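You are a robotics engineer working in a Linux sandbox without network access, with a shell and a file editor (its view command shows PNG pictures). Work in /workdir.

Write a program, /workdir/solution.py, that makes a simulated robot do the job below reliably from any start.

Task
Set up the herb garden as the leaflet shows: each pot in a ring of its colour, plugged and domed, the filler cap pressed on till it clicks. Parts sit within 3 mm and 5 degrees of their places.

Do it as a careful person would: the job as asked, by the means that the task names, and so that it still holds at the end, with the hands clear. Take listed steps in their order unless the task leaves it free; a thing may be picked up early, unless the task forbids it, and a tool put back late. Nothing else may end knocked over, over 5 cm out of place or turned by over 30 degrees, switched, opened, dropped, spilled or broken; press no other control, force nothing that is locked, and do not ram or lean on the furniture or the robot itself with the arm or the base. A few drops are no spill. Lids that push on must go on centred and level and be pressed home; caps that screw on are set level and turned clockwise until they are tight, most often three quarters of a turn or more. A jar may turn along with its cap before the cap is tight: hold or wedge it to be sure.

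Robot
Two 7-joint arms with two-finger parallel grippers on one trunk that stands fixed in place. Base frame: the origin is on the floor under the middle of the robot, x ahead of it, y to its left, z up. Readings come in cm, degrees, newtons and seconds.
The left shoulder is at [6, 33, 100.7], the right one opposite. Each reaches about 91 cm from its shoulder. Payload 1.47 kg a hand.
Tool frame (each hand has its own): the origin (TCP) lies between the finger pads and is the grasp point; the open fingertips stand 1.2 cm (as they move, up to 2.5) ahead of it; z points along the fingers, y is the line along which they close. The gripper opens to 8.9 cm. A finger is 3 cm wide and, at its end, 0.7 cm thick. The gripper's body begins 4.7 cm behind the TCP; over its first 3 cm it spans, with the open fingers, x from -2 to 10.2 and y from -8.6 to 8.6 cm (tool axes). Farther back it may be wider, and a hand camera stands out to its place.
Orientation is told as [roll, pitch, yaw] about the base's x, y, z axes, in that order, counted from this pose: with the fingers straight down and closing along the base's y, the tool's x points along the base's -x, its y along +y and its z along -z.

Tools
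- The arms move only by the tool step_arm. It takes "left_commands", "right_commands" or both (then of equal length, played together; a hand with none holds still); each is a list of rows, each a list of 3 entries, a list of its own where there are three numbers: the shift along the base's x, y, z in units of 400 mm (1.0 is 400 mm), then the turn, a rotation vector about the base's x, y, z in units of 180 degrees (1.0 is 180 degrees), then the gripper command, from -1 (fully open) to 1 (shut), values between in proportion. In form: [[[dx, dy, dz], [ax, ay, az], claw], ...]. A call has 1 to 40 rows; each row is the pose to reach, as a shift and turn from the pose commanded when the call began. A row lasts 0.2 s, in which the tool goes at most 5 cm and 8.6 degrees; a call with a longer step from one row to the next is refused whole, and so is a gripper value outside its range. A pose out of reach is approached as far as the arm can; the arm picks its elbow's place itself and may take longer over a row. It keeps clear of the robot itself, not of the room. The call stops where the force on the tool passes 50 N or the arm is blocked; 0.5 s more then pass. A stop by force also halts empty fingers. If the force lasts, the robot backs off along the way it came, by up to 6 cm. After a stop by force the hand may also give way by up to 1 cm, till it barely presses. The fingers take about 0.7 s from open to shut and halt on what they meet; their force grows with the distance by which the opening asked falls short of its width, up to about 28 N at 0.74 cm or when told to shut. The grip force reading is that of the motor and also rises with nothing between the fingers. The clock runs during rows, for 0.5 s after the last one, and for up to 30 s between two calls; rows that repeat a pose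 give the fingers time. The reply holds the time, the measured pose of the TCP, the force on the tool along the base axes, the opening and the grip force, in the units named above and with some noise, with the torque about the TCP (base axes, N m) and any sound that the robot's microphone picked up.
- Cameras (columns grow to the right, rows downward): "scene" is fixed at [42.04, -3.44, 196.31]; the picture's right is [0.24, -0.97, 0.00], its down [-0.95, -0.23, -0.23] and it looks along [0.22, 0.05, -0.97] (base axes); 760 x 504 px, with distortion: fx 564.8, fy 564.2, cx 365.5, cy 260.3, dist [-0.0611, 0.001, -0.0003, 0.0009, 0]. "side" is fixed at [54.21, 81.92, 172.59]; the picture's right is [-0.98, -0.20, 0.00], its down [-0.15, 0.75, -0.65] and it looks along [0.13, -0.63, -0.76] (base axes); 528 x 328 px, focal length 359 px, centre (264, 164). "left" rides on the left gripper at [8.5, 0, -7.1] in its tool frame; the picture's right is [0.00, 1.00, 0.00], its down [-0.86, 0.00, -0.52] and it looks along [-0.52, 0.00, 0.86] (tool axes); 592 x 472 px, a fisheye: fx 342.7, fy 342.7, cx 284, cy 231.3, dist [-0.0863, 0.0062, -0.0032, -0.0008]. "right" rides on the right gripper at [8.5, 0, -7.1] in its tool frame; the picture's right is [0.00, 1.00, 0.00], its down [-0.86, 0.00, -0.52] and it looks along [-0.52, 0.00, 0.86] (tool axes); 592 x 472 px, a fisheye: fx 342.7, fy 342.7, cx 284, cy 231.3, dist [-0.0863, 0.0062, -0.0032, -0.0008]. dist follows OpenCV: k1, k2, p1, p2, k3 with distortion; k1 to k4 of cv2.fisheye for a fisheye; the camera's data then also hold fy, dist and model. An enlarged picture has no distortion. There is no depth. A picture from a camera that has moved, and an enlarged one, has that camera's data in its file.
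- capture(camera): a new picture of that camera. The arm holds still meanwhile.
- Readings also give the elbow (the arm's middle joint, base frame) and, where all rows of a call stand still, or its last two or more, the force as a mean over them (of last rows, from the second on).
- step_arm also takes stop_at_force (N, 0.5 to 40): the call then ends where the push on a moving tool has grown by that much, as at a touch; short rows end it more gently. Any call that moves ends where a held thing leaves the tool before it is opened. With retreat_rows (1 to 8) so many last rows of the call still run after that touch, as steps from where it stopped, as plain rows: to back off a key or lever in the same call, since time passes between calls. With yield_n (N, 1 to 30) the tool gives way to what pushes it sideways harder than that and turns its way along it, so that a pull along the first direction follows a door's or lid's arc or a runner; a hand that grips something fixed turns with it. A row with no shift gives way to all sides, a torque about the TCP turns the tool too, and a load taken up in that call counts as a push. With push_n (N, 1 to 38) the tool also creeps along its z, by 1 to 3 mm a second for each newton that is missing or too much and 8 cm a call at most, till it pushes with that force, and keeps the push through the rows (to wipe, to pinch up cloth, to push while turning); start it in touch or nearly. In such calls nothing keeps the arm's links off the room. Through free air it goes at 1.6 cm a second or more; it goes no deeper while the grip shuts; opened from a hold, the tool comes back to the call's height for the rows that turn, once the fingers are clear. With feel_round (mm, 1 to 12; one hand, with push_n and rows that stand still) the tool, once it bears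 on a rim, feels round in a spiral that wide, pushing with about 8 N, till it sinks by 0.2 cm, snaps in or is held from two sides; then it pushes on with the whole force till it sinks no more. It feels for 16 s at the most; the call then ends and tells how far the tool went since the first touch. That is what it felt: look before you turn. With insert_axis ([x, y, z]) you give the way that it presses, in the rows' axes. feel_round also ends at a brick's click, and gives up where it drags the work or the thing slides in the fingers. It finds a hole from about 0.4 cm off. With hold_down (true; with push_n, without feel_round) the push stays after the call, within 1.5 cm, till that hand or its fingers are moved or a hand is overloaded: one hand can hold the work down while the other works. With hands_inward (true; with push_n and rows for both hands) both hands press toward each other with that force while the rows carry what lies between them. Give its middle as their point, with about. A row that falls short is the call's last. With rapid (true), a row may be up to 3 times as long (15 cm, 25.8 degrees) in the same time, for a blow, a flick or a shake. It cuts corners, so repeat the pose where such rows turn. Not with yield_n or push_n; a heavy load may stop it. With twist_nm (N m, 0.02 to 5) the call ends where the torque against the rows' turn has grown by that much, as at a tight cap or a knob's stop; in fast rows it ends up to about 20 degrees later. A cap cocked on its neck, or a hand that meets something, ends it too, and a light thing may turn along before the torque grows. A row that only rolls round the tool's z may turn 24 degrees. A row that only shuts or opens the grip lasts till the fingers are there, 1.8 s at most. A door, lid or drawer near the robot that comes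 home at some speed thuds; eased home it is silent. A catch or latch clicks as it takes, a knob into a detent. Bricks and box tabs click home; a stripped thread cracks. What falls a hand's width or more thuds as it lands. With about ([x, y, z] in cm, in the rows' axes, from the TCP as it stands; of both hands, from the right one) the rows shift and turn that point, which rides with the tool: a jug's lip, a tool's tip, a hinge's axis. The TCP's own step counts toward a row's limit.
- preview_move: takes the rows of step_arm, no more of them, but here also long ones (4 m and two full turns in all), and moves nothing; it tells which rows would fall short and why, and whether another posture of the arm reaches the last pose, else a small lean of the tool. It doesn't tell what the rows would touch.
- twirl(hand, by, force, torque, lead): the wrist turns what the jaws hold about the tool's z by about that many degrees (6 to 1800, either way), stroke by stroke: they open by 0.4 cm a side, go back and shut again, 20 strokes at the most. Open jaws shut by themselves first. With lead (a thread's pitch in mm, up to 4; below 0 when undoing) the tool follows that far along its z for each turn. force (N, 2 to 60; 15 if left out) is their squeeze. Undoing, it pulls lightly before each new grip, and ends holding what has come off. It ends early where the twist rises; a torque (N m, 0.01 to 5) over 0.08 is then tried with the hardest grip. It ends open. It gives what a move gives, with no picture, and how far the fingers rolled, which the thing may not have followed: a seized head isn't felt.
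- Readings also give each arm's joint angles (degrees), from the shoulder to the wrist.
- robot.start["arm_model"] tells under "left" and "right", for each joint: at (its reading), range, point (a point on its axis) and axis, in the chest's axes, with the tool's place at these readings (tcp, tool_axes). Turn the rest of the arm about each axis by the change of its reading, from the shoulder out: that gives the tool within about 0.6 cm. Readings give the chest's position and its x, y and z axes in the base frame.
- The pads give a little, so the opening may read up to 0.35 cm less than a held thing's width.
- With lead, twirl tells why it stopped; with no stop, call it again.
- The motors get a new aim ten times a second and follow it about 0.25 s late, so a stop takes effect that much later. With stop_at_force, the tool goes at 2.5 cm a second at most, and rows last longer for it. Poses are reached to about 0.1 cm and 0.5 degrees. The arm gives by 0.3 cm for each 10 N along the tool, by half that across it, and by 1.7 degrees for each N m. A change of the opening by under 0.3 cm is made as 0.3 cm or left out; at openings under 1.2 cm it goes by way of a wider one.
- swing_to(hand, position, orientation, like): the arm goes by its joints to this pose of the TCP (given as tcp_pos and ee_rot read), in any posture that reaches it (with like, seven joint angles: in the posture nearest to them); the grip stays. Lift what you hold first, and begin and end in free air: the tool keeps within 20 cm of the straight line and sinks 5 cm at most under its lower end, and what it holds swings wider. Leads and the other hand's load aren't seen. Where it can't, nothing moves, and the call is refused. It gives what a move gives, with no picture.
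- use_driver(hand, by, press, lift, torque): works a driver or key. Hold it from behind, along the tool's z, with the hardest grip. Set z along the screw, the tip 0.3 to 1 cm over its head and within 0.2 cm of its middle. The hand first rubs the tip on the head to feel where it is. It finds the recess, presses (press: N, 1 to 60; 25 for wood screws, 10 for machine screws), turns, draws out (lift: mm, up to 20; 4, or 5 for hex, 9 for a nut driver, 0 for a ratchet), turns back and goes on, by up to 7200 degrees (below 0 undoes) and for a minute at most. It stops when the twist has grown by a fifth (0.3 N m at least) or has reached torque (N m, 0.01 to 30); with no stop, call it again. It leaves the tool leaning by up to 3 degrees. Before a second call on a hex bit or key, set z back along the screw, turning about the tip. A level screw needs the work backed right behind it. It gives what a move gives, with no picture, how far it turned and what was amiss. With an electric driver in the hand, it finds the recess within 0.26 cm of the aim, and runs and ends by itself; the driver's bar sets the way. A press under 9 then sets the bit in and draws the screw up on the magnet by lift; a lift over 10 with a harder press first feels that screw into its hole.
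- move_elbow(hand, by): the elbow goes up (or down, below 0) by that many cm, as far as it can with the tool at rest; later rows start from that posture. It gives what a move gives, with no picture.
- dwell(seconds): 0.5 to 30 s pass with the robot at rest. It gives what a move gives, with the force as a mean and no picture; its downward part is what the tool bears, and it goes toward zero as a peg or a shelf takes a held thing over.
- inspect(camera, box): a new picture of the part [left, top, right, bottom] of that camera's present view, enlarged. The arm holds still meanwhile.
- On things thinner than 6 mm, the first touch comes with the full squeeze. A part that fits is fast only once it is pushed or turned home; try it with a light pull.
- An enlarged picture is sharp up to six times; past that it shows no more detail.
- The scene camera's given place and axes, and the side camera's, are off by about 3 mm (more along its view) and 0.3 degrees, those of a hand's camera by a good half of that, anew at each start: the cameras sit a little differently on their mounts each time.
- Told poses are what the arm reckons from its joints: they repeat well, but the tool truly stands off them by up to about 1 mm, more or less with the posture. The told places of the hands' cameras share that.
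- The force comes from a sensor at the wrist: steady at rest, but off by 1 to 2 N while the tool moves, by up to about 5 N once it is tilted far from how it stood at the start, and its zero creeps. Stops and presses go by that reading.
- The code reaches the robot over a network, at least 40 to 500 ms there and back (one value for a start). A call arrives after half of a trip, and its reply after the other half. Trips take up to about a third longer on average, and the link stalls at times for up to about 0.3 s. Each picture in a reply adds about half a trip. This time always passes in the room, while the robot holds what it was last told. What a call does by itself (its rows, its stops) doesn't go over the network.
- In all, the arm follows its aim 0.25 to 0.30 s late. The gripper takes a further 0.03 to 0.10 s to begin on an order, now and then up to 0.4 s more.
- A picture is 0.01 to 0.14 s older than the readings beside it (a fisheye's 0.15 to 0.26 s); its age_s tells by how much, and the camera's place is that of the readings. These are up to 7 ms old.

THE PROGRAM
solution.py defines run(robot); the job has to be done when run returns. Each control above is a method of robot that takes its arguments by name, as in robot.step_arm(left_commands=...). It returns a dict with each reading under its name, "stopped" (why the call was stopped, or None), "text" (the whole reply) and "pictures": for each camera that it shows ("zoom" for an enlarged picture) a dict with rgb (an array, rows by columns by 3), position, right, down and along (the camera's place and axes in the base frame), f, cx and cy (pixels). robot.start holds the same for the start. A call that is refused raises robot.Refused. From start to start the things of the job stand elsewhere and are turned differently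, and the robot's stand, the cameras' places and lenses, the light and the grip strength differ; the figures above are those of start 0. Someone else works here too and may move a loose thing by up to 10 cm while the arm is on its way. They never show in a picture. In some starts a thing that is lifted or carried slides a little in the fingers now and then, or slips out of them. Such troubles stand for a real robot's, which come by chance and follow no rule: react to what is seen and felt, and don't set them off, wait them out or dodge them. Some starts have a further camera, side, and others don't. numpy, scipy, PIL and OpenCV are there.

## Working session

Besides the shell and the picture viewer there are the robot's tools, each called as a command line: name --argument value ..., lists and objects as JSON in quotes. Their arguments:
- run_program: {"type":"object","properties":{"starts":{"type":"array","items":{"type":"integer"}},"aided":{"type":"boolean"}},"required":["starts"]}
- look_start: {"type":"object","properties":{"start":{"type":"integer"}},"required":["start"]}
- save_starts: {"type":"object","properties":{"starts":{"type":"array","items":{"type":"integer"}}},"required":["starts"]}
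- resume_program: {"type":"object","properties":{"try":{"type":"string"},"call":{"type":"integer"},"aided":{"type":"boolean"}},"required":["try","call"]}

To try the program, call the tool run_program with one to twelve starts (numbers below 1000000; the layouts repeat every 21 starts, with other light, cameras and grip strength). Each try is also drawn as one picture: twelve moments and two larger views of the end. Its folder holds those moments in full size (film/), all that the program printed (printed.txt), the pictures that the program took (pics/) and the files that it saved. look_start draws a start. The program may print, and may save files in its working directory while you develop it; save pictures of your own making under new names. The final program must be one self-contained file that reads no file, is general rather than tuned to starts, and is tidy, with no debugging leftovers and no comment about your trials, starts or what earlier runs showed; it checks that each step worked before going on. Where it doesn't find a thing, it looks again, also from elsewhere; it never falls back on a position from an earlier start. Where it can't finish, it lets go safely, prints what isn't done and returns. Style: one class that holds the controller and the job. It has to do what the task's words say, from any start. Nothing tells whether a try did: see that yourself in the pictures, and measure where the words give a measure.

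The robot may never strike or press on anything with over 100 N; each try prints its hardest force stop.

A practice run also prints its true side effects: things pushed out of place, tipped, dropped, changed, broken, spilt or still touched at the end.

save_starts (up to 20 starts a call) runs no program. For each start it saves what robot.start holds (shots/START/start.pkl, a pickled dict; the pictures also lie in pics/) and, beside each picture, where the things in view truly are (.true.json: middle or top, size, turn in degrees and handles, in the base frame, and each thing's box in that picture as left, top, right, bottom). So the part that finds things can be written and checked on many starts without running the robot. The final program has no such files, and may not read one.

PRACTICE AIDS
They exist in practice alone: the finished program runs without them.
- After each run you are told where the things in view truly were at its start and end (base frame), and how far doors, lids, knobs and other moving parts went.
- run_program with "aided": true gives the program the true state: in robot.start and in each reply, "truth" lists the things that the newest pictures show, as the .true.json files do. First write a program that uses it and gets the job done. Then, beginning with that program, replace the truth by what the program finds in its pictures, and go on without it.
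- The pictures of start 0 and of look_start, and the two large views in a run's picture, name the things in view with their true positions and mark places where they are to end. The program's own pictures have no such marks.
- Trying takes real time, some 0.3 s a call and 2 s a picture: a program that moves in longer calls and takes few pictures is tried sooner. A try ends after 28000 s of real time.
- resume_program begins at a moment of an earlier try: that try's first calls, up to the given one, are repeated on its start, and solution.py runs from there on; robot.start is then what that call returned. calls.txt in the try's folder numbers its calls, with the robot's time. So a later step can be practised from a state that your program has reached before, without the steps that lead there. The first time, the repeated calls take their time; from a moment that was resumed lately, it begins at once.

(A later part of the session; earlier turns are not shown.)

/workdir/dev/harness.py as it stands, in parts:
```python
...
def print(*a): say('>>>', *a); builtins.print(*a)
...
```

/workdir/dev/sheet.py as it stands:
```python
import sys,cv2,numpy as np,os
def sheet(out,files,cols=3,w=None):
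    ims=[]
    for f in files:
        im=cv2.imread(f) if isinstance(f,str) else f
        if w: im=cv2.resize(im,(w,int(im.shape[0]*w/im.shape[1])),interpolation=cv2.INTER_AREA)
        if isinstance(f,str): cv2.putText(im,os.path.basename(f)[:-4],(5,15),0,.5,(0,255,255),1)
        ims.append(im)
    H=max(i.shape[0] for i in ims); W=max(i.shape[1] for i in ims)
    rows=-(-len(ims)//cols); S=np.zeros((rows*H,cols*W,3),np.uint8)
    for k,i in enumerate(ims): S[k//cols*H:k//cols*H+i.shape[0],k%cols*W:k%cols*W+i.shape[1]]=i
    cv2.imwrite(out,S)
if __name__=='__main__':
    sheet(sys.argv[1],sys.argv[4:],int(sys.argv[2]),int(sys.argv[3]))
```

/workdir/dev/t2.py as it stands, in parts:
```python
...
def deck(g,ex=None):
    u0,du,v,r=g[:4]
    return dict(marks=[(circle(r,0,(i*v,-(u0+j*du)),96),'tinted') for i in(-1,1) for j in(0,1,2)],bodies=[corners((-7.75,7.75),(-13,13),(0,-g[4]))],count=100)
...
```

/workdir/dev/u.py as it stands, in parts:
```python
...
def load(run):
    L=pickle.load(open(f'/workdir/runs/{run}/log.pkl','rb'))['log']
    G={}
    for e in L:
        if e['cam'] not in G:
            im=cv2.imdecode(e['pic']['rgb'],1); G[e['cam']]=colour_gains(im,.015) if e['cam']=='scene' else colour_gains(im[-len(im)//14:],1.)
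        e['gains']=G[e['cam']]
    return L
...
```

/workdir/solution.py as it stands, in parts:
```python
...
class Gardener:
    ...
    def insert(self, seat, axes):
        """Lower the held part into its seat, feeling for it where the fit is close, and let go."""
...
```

View /workdir/runs/025_start20/film.png

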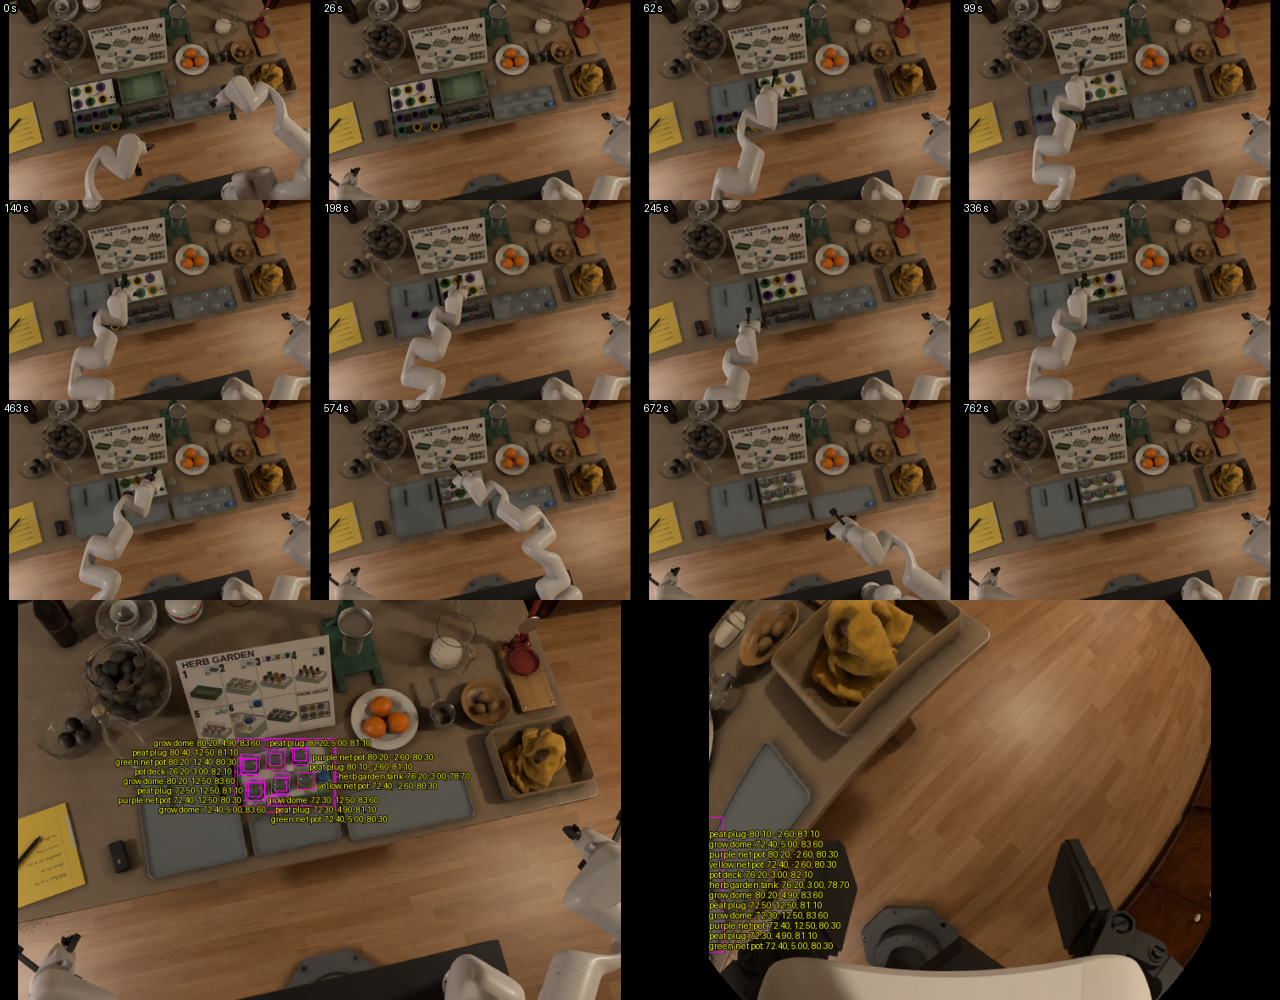

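View /workdir/v/a.png

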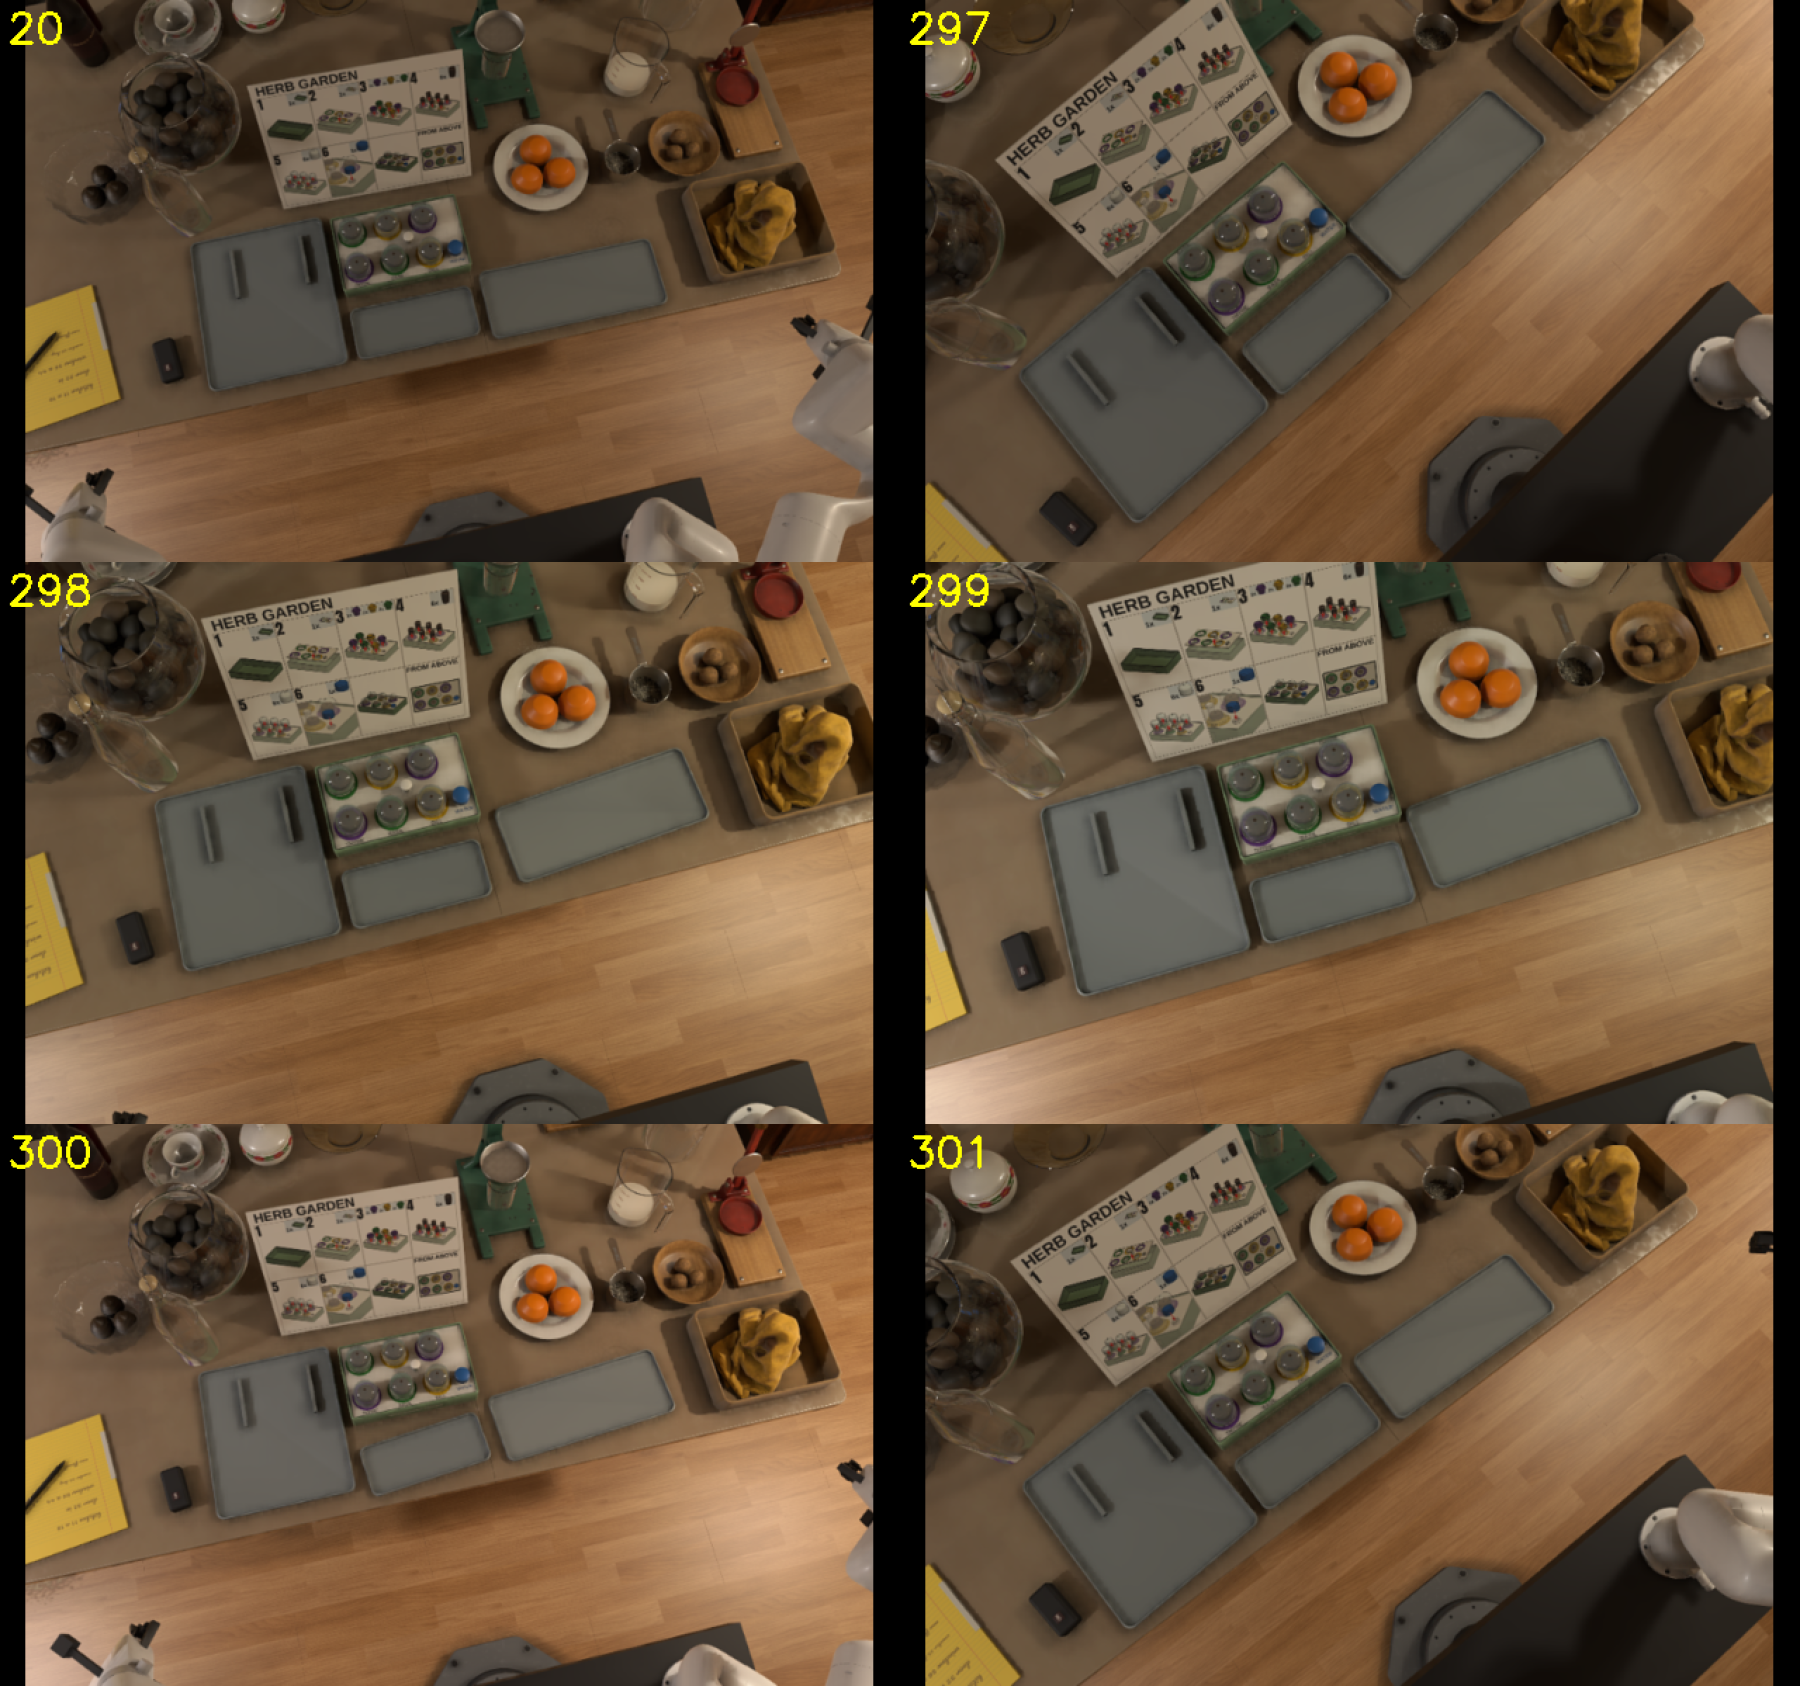

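run_program --starts '[302,303,304,307,310,313]'

```text
start 302: the program ran to its end; ended at 746 s after 572 calls; force stops 0; side effects: none; picture: runs/026_start302/film.png
truly, at the start (base frame, cm): herb garden tank middle [83.1, 8.1, 78.7], turned -89.0 degrees; pot deck middle [83.2, 38.0, 79.3], turned -90.0 degrees; green net pot middle [61.6, 46.7, 78.5], turned 146.0 degrees; peat plug middle [67.1, 17.0, 78.9], turned -90.0 degrees; grow dome middle [63.1, -14.4, 78.7], turned 163.0 degrees; yellow net pot middle [63.0, 29.0, 78.5], turned -90.0 degrees; peat plug middle [62.3, 13.1, 78.9], turned -90.0 degrees; grow dome middle [71.0, -18.2, 78.7], turned -86.0 degrees; purple net pot middle [70.2, 38.0, 78.5], turned -90.0 degrees; peat plug middle [67.5, 7.2, 78.9], turned -25.0 degrees; grow dome middle [64.2, -22.8, 78.7], turned 171.0 degrees; purple net pot middle [70.2, 47.0, 78.5], turned -90.0 degrees; peat plug middle [62.2, 5.1, 78.9], turned -90.0 degrees; grow dome middle [71.8, -29.0, 78.7], turned -86.0 degrees; green net pot middle [70.2, 29.0, 78.5], turned -90.0 degrees; peat plug middle [67.0, 1.0, 78.9], turned -90.0 degrees
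truly, at the end (base frame, cm): herb garden tank middle [83.1, 8.1, 78.7], turned -90.0 degrees; pot deck middle [83.0, 8.0, 82.1], turned -90.0 degrees; green net pot middle [87.0, 17.5, 80.3], turned 124.0 degrees; peat plug middle [87.0, 17.4, 81.1], turned -89.0 degrees; grow dome middle [87.0, 17.5, 83.6], turned -146.0 degrees; yellow net pot middle [79.3, 2.4, 80.3], turned -90.0 degrees; peat plug middle [79.0, 17.4, 81.1], turned -83.0 degrees; grow dome middle [79.0, 17.4, 83.6], turned -36.0 degrees; purple net pot middle [87.0, 2.4, 80.3], turned -109.0 degrees; peat plug middle [86.9, 9.9, 81.1], turned -25.0 degrees; grow dome middle [86.9, 9.9, 83.6], turned -150.0 degrees; purple net pot middle [79.1, 17.4, 80.3], turned -111.0 degrees; peat plug middle [79.1, 9.9, 81.1], turned -57.0 degrees; grow dome middle [79.2, 9.9, 83.6], turned -56.0 degrees; green net pot middle [79.1, 10.0, 80.3], turned -111.0 degrees; peat plug middle [87.2, 2.4, 81.1], turned -81.0 degrees
The herb garden is set up.

start 303: the program ran to its end; ended at 834 s after 597 calls; force stops 0; side effects: none; picture: runs/026_start303/film.png
truly, at the start (base frame, cm): herb garden tank middle [76.2, 13.0, 78.7], turned -90.0 degrees; pot deck middle [78.2, 43.0, 79.3], turned -90.0 degrees; green net pot middle [58.0, 52.0, 78.5], turned -90.0 degrees; peat plug middle [62.1, 23.5, 78.9], turned -90.0 degrees; grow dome middle [64.7, -7.4, 78.7], turned 64.0 degrees; yellow net pot middle [58.0, 34.0, 78.5], turned -90.0 degrees; peat plug middle [57.3, 19.5, 78.9], turned -90.0 degrees; grow dome middle [68.1, -16.3, 78.7], turned 75.0 degrees; purple net pot middle [65.2, 43.0, 78.5], turned -90.0 degrees; peat plug middle [58.1, 14.3, 78.9], turned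 -79.0 degrees; grow dome middle [60.5, -19.3, 78.7], turned -86.0 degrees; purple net pot middle [65.2, 52.0, 78.5], turned -90.0 degrees; peat plug middle [52.6, 13.9, 78.5], turned -4.0 degrees; grow dome middle [68.2, -24.2, 78.7], turned -86.0 degrees; green net pot middle [65.2, 34.0, 78.5], turned -90.0 degrees; peat plug middle [62.1, 7.5, 78.9], turned -90.0 degrees
truly, at the end (base frame, cm): herb garden tank middle [76.2, 12.9, 78.7], turned -90.0 degrees; pot deck middle [76.3, 12.9, 82.1], turned -90.0 degrees; green net pot middle [80.2, 22.4, 80.3], turned -118.0 degrees; peat plug middle [80.2, 22.4, 81.1], turned -88.0 degrees; grow dome middle [80.3, 22.3, 83.6], turned 106.0 degrees; yellow net pot middle [72.4, 7.3, 80.3], turned -91.0 degrees; peat plug middle [72.4, 22.4, 81.1], turned -52.0 degrees; grow dome middle [72.5, 22.4, 83.6], turned 115.0 degrees; purple net pot middle [80.2, 7.4, 80.3], turned -121.0 degrees; peat plug middle [80.2, 14.9, 81.1], turned -69.0 degrees; grow dome middle [80.2, 14.8, 83.6], turned -56.0 degrees; purple net pot middle [72.4, 22.4, 80.3], turned -119.0 degrees; peat plug middle [72.4, 15.0, 81.1], turned -5.0 degrees; grow dome middle [72.4, 15.0, 83.6], turned -65.0 degrees; green net pot middle [72.4, 14.9, 80.3], turned -110.0 degrees; peat plug middle [80.2, 7.3, 81.1], turned -92.0 degrees
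Looking again: the fingers met something on their way to the dome.
The herb garden is set up.

start 304: the program ran to its end; ended at 940 s after 617 calls; force stops 0; side effects: none; picture: runs/026_start304/film.png
truly, at the start (base frame, cm): herb garden tank middle [86.2, 13.0, 78.7], turned -90.0 degrees; pot deck middle [88.2, 43.0, 79.3], turned -90.0 degrees; green net pot middle [68.0, 52.0, 78.5], turned -90.0 degrees; peat plug middle [72.1, 23.5, 78.9], turned -90.0 degrees; grow dome middle [67.4, -7.4, 78.7], turned 112.0 degrees; yellow net pot middle [68.0, 34.0, 78.5], turned -90.0 degrees; peat plug middle [67.3, 19.5, 78.9], turned -90.0 degrees; grow dome middle [74.8, -11.4, 78.7], turned -90.0 degrees; purple net pot middle [75.2, 43.0, 78.5], turned -90.0 degrees; peat plug middle [72.1, 15.5, 78.9], turned -90.0 degrees; grow dome middle [67.4, -16.9, 78.7], turned -90.0 degrees; purple net pot middle [75.2, 52.0, 78.5], turned -90.0 degrees; peat plug middle [67.3, 11.5, 78.9], turned -90.0 degrees; grow dome middle [74.9, -22.2, 78.7], turned -90.0 degrees; green net pot middle [75.2, 34.0, 78.5], turned -90.0 degrees; peat plug middle [72.1, 7.5, 78.9], turned -90.0 degrees
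truly, at the end (base frame, cm): herb garden tank middle [86.2, 13.0, 78.7], turned -90.0 degrees; pot deck middle [86.1, 12.9, 82.1], turned -90.0 degrees; green net pot middle [90.1, 22.5, 80.3], turned -119.0 degrees; peat plug middle [90.2, 22.5, 81.1], turned -88.0 degrees; grow dome middle [90.1, 22.5, 83.6], turned 132.0 degrees; yellow net pot middle [82.3, 7.4, 80.3], turned -84.0 degrees; peat plug middle [82.3, 22.4, 81.1], turned -90.0 degrees; grow dome middle [82.3, 22.5, 83.6], turned -40.0 degrees; purple net pot middle [90.1, 7.4, 80.3], turned -120.0 degrees; peat plug middle [90.1, 14.9, 81.1], turned -89.0 degrees; grow dome middle [90.1, 14.9, 83.6], turned -49.0 degrees; purple net pot middle [82.3, 22.5, 80.3], turned -119.0 degrees; peat plug middle [82.3, 15.0, 81.1], turned -83.0 degrees; grow dome middle [82.3, 14.9, 83.6], turned -49.0 degrees; green net pot middle [82.3, 14.9, 80.3], turned -100.0 degrees; peat plug middle [90.1, 7.4, 81.1], turned -90.0 degrees
Looking again: the fingers missed the plug.
The herb garden is set up.

start 307: the program ran to its end; ended at 702 s after 567 calls; force stops 0; side effects: none; picture: runs/026_start307/film.png
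truly, at the start (base frame, cm): herb garden tank middle [76.2, 18.0, 78.7], turned -90.0 degrees; pot deck middle [78.2, 48.0, 79.3], turned -90.0 degrees; green net pot middle [58.0, 57.0, 78.5], turned -90.0 degrees; peat plug middle [62.1, 28.5, 78.9], turned -90.0 degrees; grow dome middle [59.0, -2.0, 78.7], turned -86.0 degrees; yellow net pot middle [58.0, 39.0, 78.5], turned -90.0 degrees; peat plug middle [57.3, 24.5, 78.9], turned -90.0 degrees; grow dome middle [66.8, -7.0, 78.7], turned -86.0 degrees; purple net pot middle [65.2, 48.0, 78.5], turned -90.0 degrees; peat plug middle [62.1, 20.5, 78.9], turned -90.0 degrees; grow dome middle [59.7, -12.8, 78.7], turned -86.0 degrees; purple net pot middle [65.2, 57.0, 78.5], turned -90.0 degrees; peat plug middle [57.3, 16.5, 78.9], turned -90.0 degrees; grow dome middle [67.5, -17.7, 78.7], turned -86.0 degrees; green net pot middle [65.2, 39.0, 78.5], turned -90.0 degrees; peat plug middle [62.1, 12.5, 78.9], turned -90.0 degrees
truly, at the end (base frame, cm): herb garden tank middle [76.2, 18.0, 78.7], turned -90.0 degrees; pot deck middle [76.2, 18.0, 82.1], turned -90.0 degrees; green net pot middle [80.2, 27.5, 80.3], turned -110.0 degrees; peat plug middle [80.1, 27.5, 81.1], turned -90.0 degrees; grow dome middle [80.2, 27.4, 83.6], turned -56.0 degrees; yellow net pot middle [72.3, 12.5, 80.3], turned -101.0 degrees; peat plug middle [72.5, 27.5, 81.1], turned -80.0 degrees; grow dome middle [72.4, 27.5, 83.6], turned -37.0 degrees; purple net pot middle [80.1, 12.4, 80.3], turned -121.0 degrees; peat plug middle [80.1, 20.0, 81.1], turned -89.0 degrees; grow dome middle [80.1, 19.9, 83.6], turned -56.0 degrees; purple net pot middle [72.4, 27.5, 80.3], turned -110.0 degrees; peat plug middle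 [72.3, 20.0, 81.1], turned -82.0 degrees; grow dome middle [72.3, 20.0, 83.6], turned -47.0 degrees; green net pot middle [72.4, 20.0, 80.3], turned -111.0 degrees; peat plug middle [80.1, 12.5, 81.1], turned -92.0 degrees
The herb garden is set up.

start 310: the program ran to its end; ended at 785 s after 563 calls; force stops 0; side effects: none; picture: runs/026_start310/film.png
truly, at the start (base frame, cm): herb garden tank middle [76.2, 8.0, 78.7], turned -90.0 degrees; pot deck middle [77.5, 38.1, 79.3], turned -89.0 degrees; green net pot middle [57.2, 46.9, 78.5], turned -89.0 degrees; peat plug middle [62.8, 16.9, 78.9], turned -91.0 degrees; grow dome middle [61.7, -13.7, 78.7], turned -98.0 degrees; yellow net pot middle [56.7, 27.8, 78.5], turned 42.0 degrees; peat plug middle [57.0, 12.6, 78.9], turned 168.0 degrees; grow dome middle [68.2, -20.1, 78.7], turned -98.0 degrees; purple net pot middle [64.5, 38.0, 78.5], turned -89.0 degrees; peat plug middle [62.7, 8.9, 78.9], turned -91.0 degrees; grow dome middle [60.1, -24.4, 78.7], turned -98.0 degrees; purple net pot middle [64.4, 47.0, 78.5], turned -89.0 degrees; peat plug middle [57.8, 5.0, 78.9], turned -91.0 degrees; grow dome middle [67.6, -28.5, 78.7], turned -81.0 degrees; green net pot middle [64.6, 29.0, 78.5], turned -89.0 degrees; peat plug middle [62.5, 0.9, 78.9], turned -91.0 degrees
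truly, at the end (base frame, cm): herb garden tank middle [76.1, 7.9, 78.7], turned -90.0 degrees; pot deck middle [76.1, 7.8, 82.1], turned -90.0 degrees; green net pot middle [80.2, 17.3, 80.3], turned -119.0 degrees; peat plug middle [80.2, 17.3, 81.1], turned -82.0 degrees; grow dome middle [80.2, 17.2, 83.6], turned -56.0 degrees; yellow net pot middle [72.3, 2.4, 80.3], turned 51.0 degrees; peat plug middle [72.3, 17.3, 81.1], turned -179.0 degrees; grow dome middle [72.3, 17.3, 83.6], turned -49.0 degrees; purple net pot middle [80.1, 2.3, 80.3], turned -108.0 degrees; peat plug middle [80.1, 9.8, 81.1], turned -93.0 degrees; grow dome middle [80.1, 9.9, 83.6], turned -68.0 degrees; purple net pot middle [72.3, 17.3, 80.3], turned -109.0 degrees; peat plug middle [72.3, 9.8, 81.1], turned -81.0 degrees; grow dome middle [72.3, 9.7, 83.6], turned -41.0 degrees; green net pot middle [72.3, 9.8, 80.3], turned -110.0 degrees; peat plug middle [80.1, 2.2, 81.1], turned -80.0 degrees
The herb garden is set up.

start 313: the program ran to its end; ended at 733 s after 568 calls; force stops 0; side effects: none; picture: runs/026_start313/film.png
truly, at the start (base frame, cm): herb garden tank middle [81.2, 8.0, 78.7], turned -90.0 degrees; pot deck middle [81.5, 38.4, 79.3], turned -89.0 degrees; green net pot middle [61.1, 46.9, 78.5], turned -89.0 degrees; peat plug middle [67.1, 18.5, 78.9], turned -90.0 degrees; grow dome middle [62.7, -10.5, 78.7], turned -90.0 degrees; yellow net pot middle [61.6, 28.9, 78.5], turned -89.0 degrees; peat plug middle [62.3, 14.5, 78.9], turned -90.0 degrees; grow dome middle [70.1, -15.9, 78.7], turned -90.0 degrees; purple net pot middle [68.5, 38.1, 78.5], turned -89.0 degrees; peat plug middle [67.1, 10.5, 78.9], turned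 -90.0 degrees; grow dome middle [62.7, -21.3, 78.7], turned -90.0 degrees; purple net pot middle [68.3, 47.1, 78.5], turned -89.0 degrees; peat plug middle [62.3, 6.5, 78.9], turned -90.0 degrees; grow dome middle [70.2, -24.9, 78.7], turned 102.0 degrees; green net pot middle [69.8, 26.5, 78.5], turned 83.0 degrees; peat plug middle [67.1, 2.5, 78.9], turned -90.0 degrees
truly, at the end (base frame, cm): herb garden tank middle [81.2, 8.0, 78.7], turned -90.0 degrees; pot deck middle [81.2, 8.0, 82.1], turned -90.0 degrees; green net pot middle [85.3, 17.5, 80.3], turned -109.0 degrees; peat plug middle [85.2, 17.4, 81.1], turned -89.0 degrees; grow dome middle [85.2, 17.5, 83.6], turned -60.0 degrees; yellow net pot middle [77.3, 2.5, 80.3], turned -88.0 degrees; peat plug middle [77.4, 17.6, 81.1], turned -84.0 degrees; grow dome middle [77.4, 17.5, 83.6], turned -51.0 degrees; purple net pot middle [85.1, 2.4, 80.3], turned -109.0 degrees; peat plug middle [85.2, 10.0, 81.1], turned -92.0 degrees; grow dome middle [85.2, 10.0, 83.6], turned -50.0 degrees; purple net pot middle [77.4, 17.5, 80.3], turned -111.0 degrees; peat plug middle [77.4, 10.0, 81.1], turned -81.0 degrees; grow dome middle [77.3, 9.9, 83.6], turned 142.0 degrees; green net pot middle [77.4, 10.0, 80.3], turned 73.0 degrees; peat plug middle [85.0, 2.3, 81.1], turned -80.0 degrees
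The herb garden is set up.
```

```bash
cd /workdir && ls runs/026_start303/pics | tail -4; python3 - <<'EOF'
import glob,cv2,sys,numpy as np
sys.path.insert(0,'/workdir/dev')
from sheet import sheet
ims=[]
for d in sorted(glob.glob('runs/025_*'))+sorted(glob.glob('runs/026_*')):
    f=sorted(glob.glob(d+'/pics/*.png')+glob.glob(d+'/pics/*.jpg'))[-1]
    im=np.clip(cv2.imread(f)*1.3,0,255).astype(np.uint8); cv2.putText(im,d.split('start')[1],(5,40),0,1.3,(0,255,255),3); ims.append(im)
sheet('/workdir/v/a.png',ims,4,480)
EOF
for d in runs/025_* runs/026_*; do cmp $d/solution.py solution.py; done
```

```text
647_zoom.json
647_zoom.png
650_zoom.json
650_zoom.png
```

View /workdir/v/a.png

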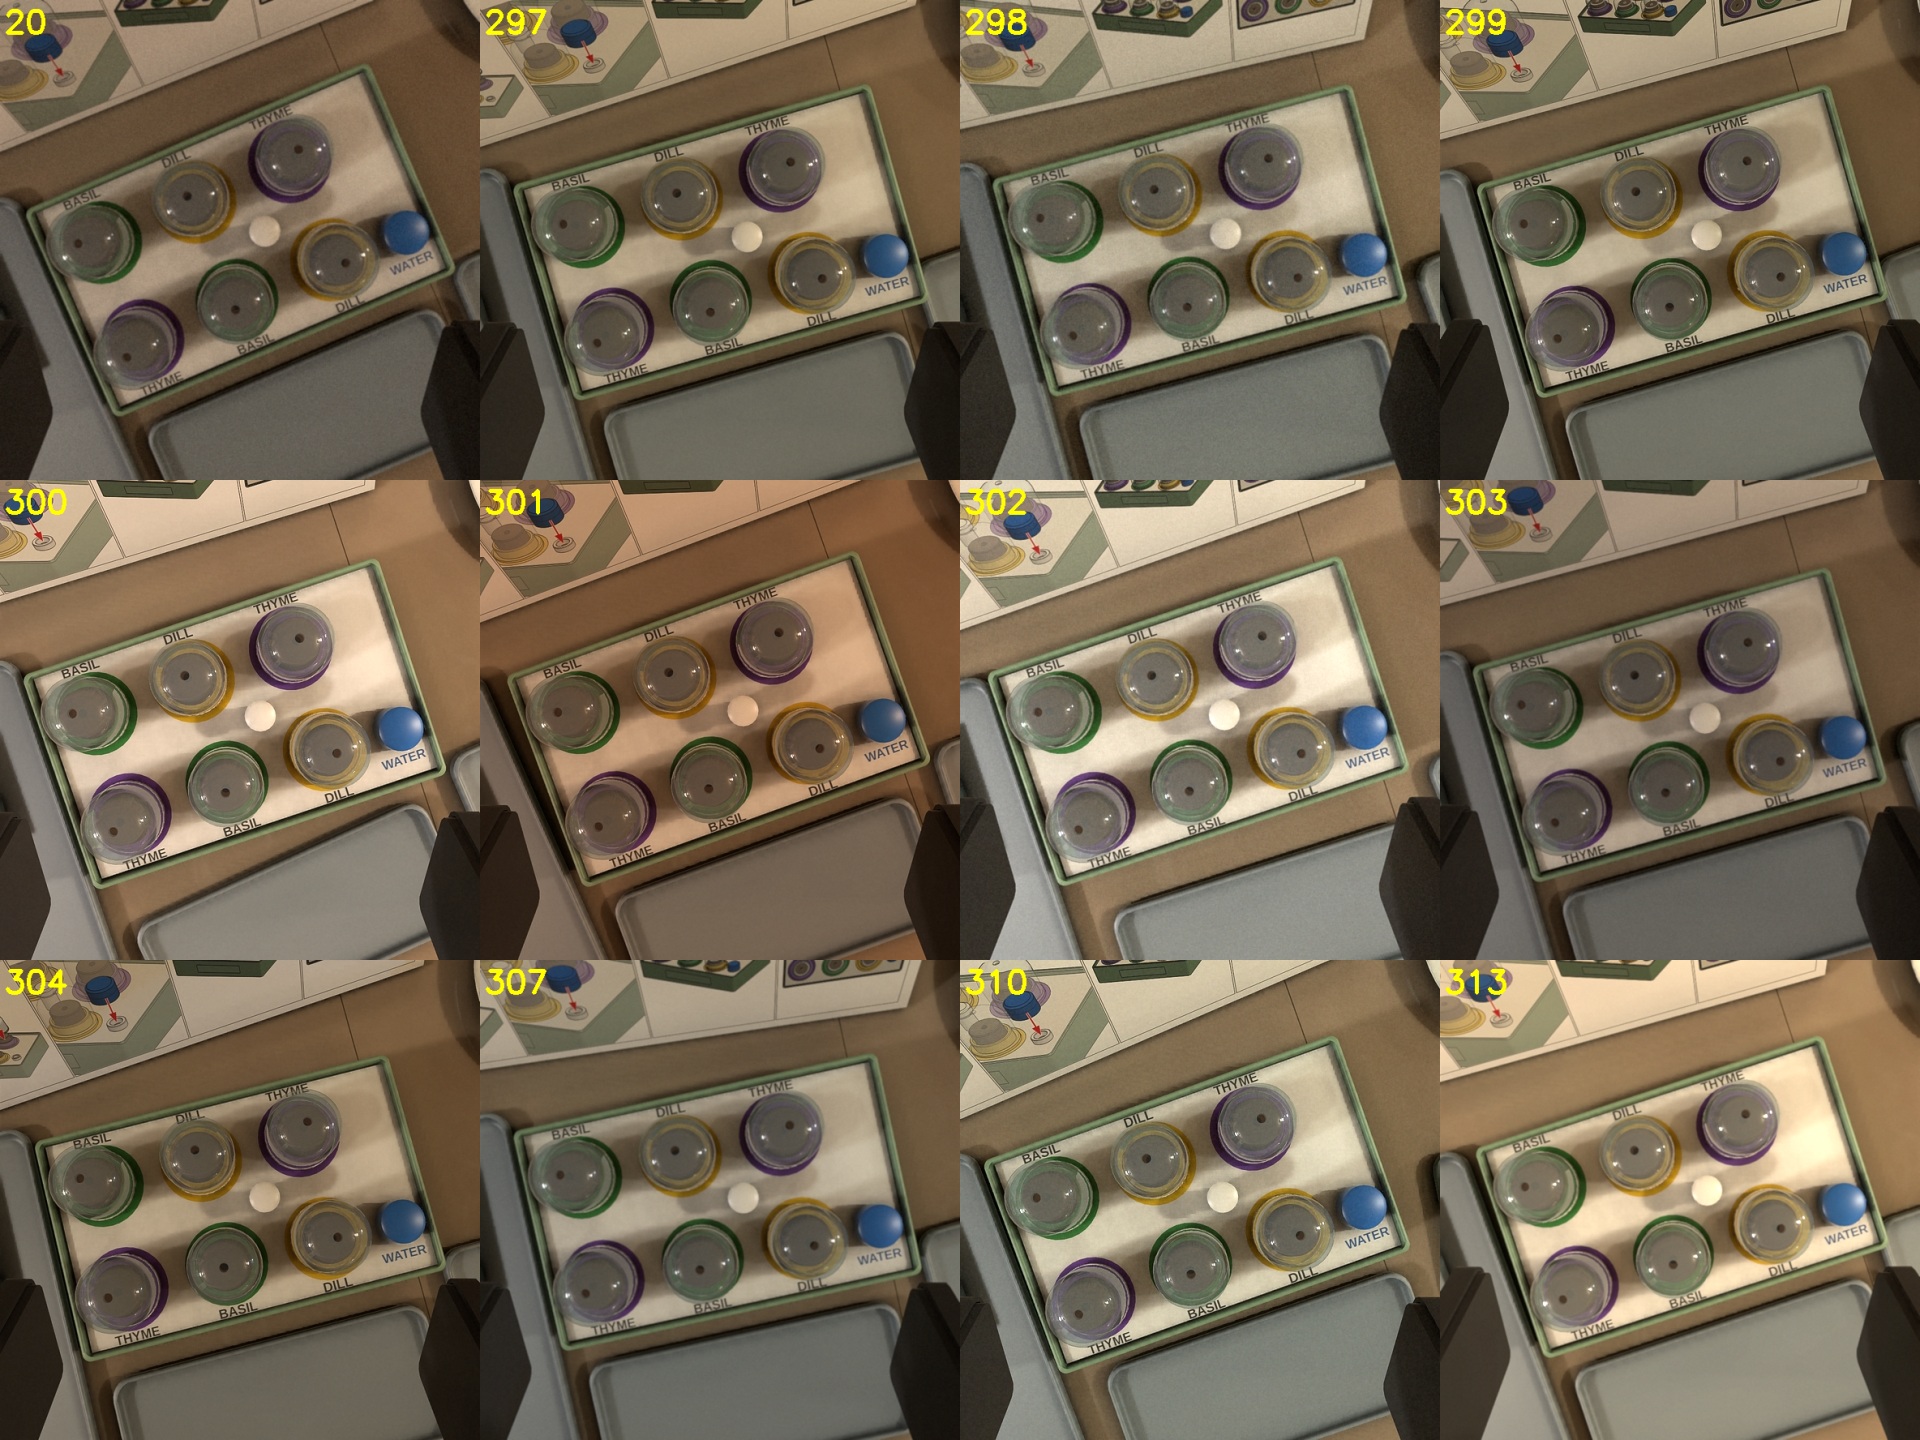

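```bash
cd /workdir && python3 - <<'EOF'
import numpy as np
# start: tank, deck, 5 pots, 5 plugs, 4 domes (true end positions as reported)
D={
20:"76.2 3 76.2 3|80.2 12.4 72.4 -2.6 80.2 -2.6 72.4 12.5 72.4 5|80.4 12.5 72.5 12.5 80.2 5 72.3 4.9 80.1 -2.6|80.2 12.5 72.3 12.5 80.2 4.9 72.4 5",
297:"76.1 12.9 76.1 12.8|80.1 22.3 72.2 7.3 80 7.2 72.3 22.3 72.3 14.8|80.1 22.1 72.3 22.2 80 14.7 72.2 14.7 80 7.2|80.2 22.3 72.3 22.3 80.1 14.7 72.1 14.8",
298:"81.1 12.9 81.2 12.8|85.2 22.4 77.4 7.4 85.2 7.3 77.4 22.3 77.4 14.8|85.2 22.3 77.5 22.3 85.1 14.8 77.4 14.7 85.1 7.2|85.3 22.4 77.5 22.3 85.2 14.9 77.4 14.8",
299:"76.1 12.8 76.2 12.8|80.2 22.3 72.3 7.3 80.1 7.3 72.4 22.3 72.4 14.8|80.3 22.3 72.4 22.4 80.2 14.8 72.3 14.8 80.1 7.3|80.2 22.3 72.5 22.3 80.2 14.8 72.4 14.8",
300:"81.2 8 81.3 7.9|85.3 17.4 77.5 2.4 85.2 2.3 77.4 17.4 77.5 9.9|85.3 17.5 77.5 17.5 85.3 10 77.4 9.9 85.3 2.3|85.3 17.5 77.3 17.4 85.3 10 77.4 9.9",
301:"76.2 8 76.2 8|80.2 17.5 72.4 2.5 80.2 2.5 72.4 17.5 72.4 10|80.3 17.5 72.4 17.4 80.2 9.9 72.4 10.1 80.3 2.4|80.2 17.4 72.5 17.5 80.2 10 72.4 10.1",
302:"83.1 8.1 83 8|87 17.5 79.3 2.4 87 2.4 79.1 17.4 79.1 10|87 17.4 79 17.4 86.9 9.9 79.1 9.9 87.2 2.4|87 17.5 79 17.4 86.9 9.9 79.2 9.9",
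303:"76.2 12.9 76.3 12.9|80.2 22.4 72.4 7.3 80.2 7.4 72.4 22.4 72.4 14.9|80.2 22.4 72.4 22.4 80.2 14.9 72.4 15 80.2 7.3|80.3 22.3 72.5 22.4 80.2 14.8 72.4 15",
304:"86.2 13 86.1 12.9|90.1 22.5 82.3 7.4 90.1 7.4 82.3 22.5 82.3 14.9|90.2 22.5 82.3 22.4 90.1 14.9 82.3 15 90.1 7.4|90.1 22.5 82.3 22.5 90.1 14.9 82.3 14.9",
307:"76.2 18 76.2 18|80.2 27.5 72.3 12.5 80.1 12.4 72.4 27.5 72.4 20|80.1 27.5 72.5 27.5 80.1 20 72.3 20 80.1 12.5|80.2 27.4 72.4 27.5 80.1 19.9 72.3 20",
310:"76.1 7.9 76.1 7.8|80.2 17.3 72.3 2.4 80.1 2.3 72.3 17.3 72.3 9.8|80.2 17.3 72.3 17.3 80.1 9.8 72.3 9.8 80.1 2.2|80.2 17.2 72.3 17.3 80.1 9.9 72.3 9.7",
313:"81.2 8 81.2 8|85.3 17.5 77.3 2.5 85.1 2.4 77.4 17.5 77.4 10|85.2 17.4 77.4 17.6 85.2 10 77.4 10 85 2.3|85.2 17.5 77.4 17.5 85.2 10 77.3 9.9"}
S=np.array([(x,y) for x in (3.9,-3.9) for y in (9.5,2,-5.5)])
near=lambda P,Q:np.linalg.norm(P[:,None]-Q,axis=2).min(1)
allr=[]
for s,t in D.items():
    base,pots,plugs,domes=(np.array(p.split(),float).reshape(-1,2) for p in t.split('|'))
    top=np.vstack([plugs,domes]); a=near(top,pots); a=a[a<2]
    for P in (pots,plugs,domes): allr.append((P[:,None]-S-base[1]).reshape(-1,2))
    print(s,'deck/tank %.2f pot/deck %.2f plug,dome/pot %.2f any/deck %.2f any/tank %.2f'%(np.linalg.norm(base[0]-base[1]),near(pots,S+base[1]).max(),a.max(),near(np.vstack([pots,top]),S+base[1]).max(),near(np.vstack([pots,top]),S+base[0]).max()))
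r=np.vstack(allr); r=r[np.linalg.norm(r,axis=1)<1]; print('mean offset from nominal seats',r.mean(0).round(3),'sd',r.std(0).round(3))
EOF
for r in 025_start297 026_start303 026_start304; do echo $r; cat runs/$r/printed.txt; done
```

```text
20 deck/tank 0.00 pot/deck 0.14 plug,dome/pot 0.22 any/deck 0.30 any/tank 0.30
297 deck/tank 0.10 pot/deck 0.10 plug,dome/pot 0.20 any/deck 0.22 any/tank 0.32
298 deck/tank 0.14 pot/deck 0.14 plug,dome/pot 0.14 any/deck 0.22 any/tank 0.32
299 deck/tank 0.10 pot/deck 0.10 plug,dome/pot 0.10 any/deck 0.20 any/tank 0.30
300 deck/tank 0.14 pot/deck 0.10 plug,dome/pot 0.14 any/deck 0.14 any/tank 0.28
301 deck/tank 0.00 pot/deck 0.10 plug,dome/pot 0.14 any/deck 0.22 any/tank 0.22
302 deck/tank 0.14 pot/deck 0.22 plug,dome/pot 0.20 any/deck 0.32 any/tank 0.28
303 deck/tank 0.10 pot/deck 0.10 plug,dome/pot 0.14 any/deck 0.14 any/tank 0.22
304 deck/tank 0.14 pot/deck 0.14 plug,dome/pot 0.10 any/deck 0.22 any/tank 0.10
307 deck/tank 0.00 pot/deck 0.10 plug,dome/pot 0.10 any/deck 0.20 any/tank 0.20
310 deck/tank 0.10 pot/deck 0.20 plug,dome/pot 0.10 any/deck 0.22 any/tank 0.28
313 deck/tank 0.00 pot/deck 0.20 plug,dome/pot 0.14 any/deck 0.22 any/tank 0.22
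mean offset from nominal seats [ 0.079 -0.015] sd [0.071 0.065]
025_start297
Looking again: the fingers missed the plug.
The herb garden is set up.
026_start303
Looking again: the fingers met something on their way to the dome.
The herb garden is set up.
026_start304
Looking again: the fingers missed the plug.
The herb garden is set up.
```

```bash
cd /workdir && cat > dev/off.py <<'EOF'
import sys,glob,pickle,numpy as np
S=np.array([(x,y) for x in (3.9,-3.9) for y in (9.5,2,-5.5)])
def local(t,host):
    a=np.radians(host['yaw']+90); R=np.array([[np.cos(a),-np.sin(a)],[np.sin(a),np.cos(a)]])
    return (np.array(t['centre'][:2])-host['centre'][:2])@R
rows=[]
for d in sorted(sum((glob.glob(f'/workdir/runs/{r}_start*') for r in sys.argv[1:]),[])):
    L=pickle.load(open(d+'/log.pkl','rb'))['log']; T=L[-1]['truth']; del L
    tank=next(t for t in T if 'tank' in t['name']); deck=next(t for t in T if 'deck' in t['name'])
    if not rows: print(tank,deck,T[2],sep='\n')
    worst=0
    for t in T:
        k=t['name'].split()[-1]
        if k in('pot','plug','dome'):
            p=local(t,deck); i=np.linalg.norm(S-p,axis=1).argmin(); q=local(t,tank)-S[i]
            if np.linalg.norm(q)<1: rows.append((k,i,*(p-S[i]),*q)); worst=max(worst,np.linalg.norm(q))
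    print(d[-3:],'deck in tank',local(deck,tank).round(2),'yaw',round(deck['yaw']-tank['yaw'],1),'worst/tank %.2f'%worst)
for k in('pot','plug','dome'):
    a=np.array([r[1:] for r in rows if r[0]==k])
    print(k,len(a),'deck: mean',a[:,1:3].mean(0).round(2),'sd',a[:,1:3].std(0).round(2),'max %.2f'%np.linalg.norm(a[:,1:3],axis=1).max(),'| tank: mean',a[:,3:].mean(0).round(2),'sd',a[:,3:].std(0).round(2),'max %.2f'%np.linalg.norm(a[:,3:],axis=1).max())
    print('    by seat',[a[a[:,0]==i,1:3].mean(0).round(2).tolist() for i in range(6) if (a[:,0]==i).any()])
EOF
python3 dev/off.py 018 019
```

```text
{'name': 'herb garden tank', 'centre': [76.2, 18.0, 78.7], 'size': [27.0, 16.5, 5.5], 'yaw': -90.0, 'tilt': 0, 'foot_top_z': [76.0, 81.5]}
{'name': 'pot deck', 'centre': [76.2, 17.9, 82.1], 'size': [26.0, 15.5, 3.4], 'yaw': -90.0, 'tilt': 0, 'foot_top_z': [80.4, 83.8]}
{'name': 'green net pot', 'centre': [80.1, 27.4, 80.3], 'size': [5.2, 5.2, 4.3], 'yaw': 55.0, 'tilt': 0, 'foot_top_z': [78.2, 82.5]}
200 deck in tank [ 0.  -0.1] yaw 0.0 worst/tank 0.22
201 deck in tank [ 0.1 -0.1] yaw 0.0 worst/tank 0.22
202 deck in tank [0. 0.] yaw 0.0 worst/tank 0.22
203 deck in tank [ 0.  -0.1] yaw 0.0 worst/tank 0.22
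204 deck in tank [ 0.1 -0.1] yaw 0.0 worst/tank 0.28
205 deck in tank [ 0.1 -0.1] yaw 0.0 worst/tank 0.32
206 deck in tank [ 0.  -0.1] yaw 0.0 worst/tank 0.22
207 deck in tank [0. 0.] yaw 0.0 worst/tank 0.14
208 deck in tank [0.1 0. ] yaw 0.0 worst/tank 0.32
210 deck in tank [ 0.  -0.1] yaw 0.0 worst/tank 0.22
211 deck in tank [ 0.1 -0.1] yaw 0.0 worst/tank 0.22
212 deck in tank [0.1 0.1] yaw 0.0 worst/tank 0.24
pot 60 deck: mean [0.05 0.  ] sd [0.05 0.06] max 0.17 | tank: mean [ 0.1  -0.06] sd [0.07 0.08] max 0.22
    by seat [[0.09, 0.01], [0.03, -0.04], [0.09, 0.01], [0.06, 0.04], [0.01, 0.0]]
plug 60 deck: mean [ 0.05 -0.01] sd [0.08 0.08] max 0.22 | tank: mean [ 0.1  -0.06] sd [0.09 0.08] max 0.32
    by seat [[0.1, -0.01], [0.04, -0.0], [-0.0, -0.04], [0.09, 0.04], [0.03, -0.01]]
dome 48 deck: mean [0.07 0.01] sd [0.05 0.07] max 0.22 | tank: mean [ 0.12 -0.05] sd [0.07 0.08] max 0.28
    by seat [[0.09, -0.02], [0.05, -0.02], [-0.0, 0.0], [0.08, 0.05], [0.06, 0.02]]
```

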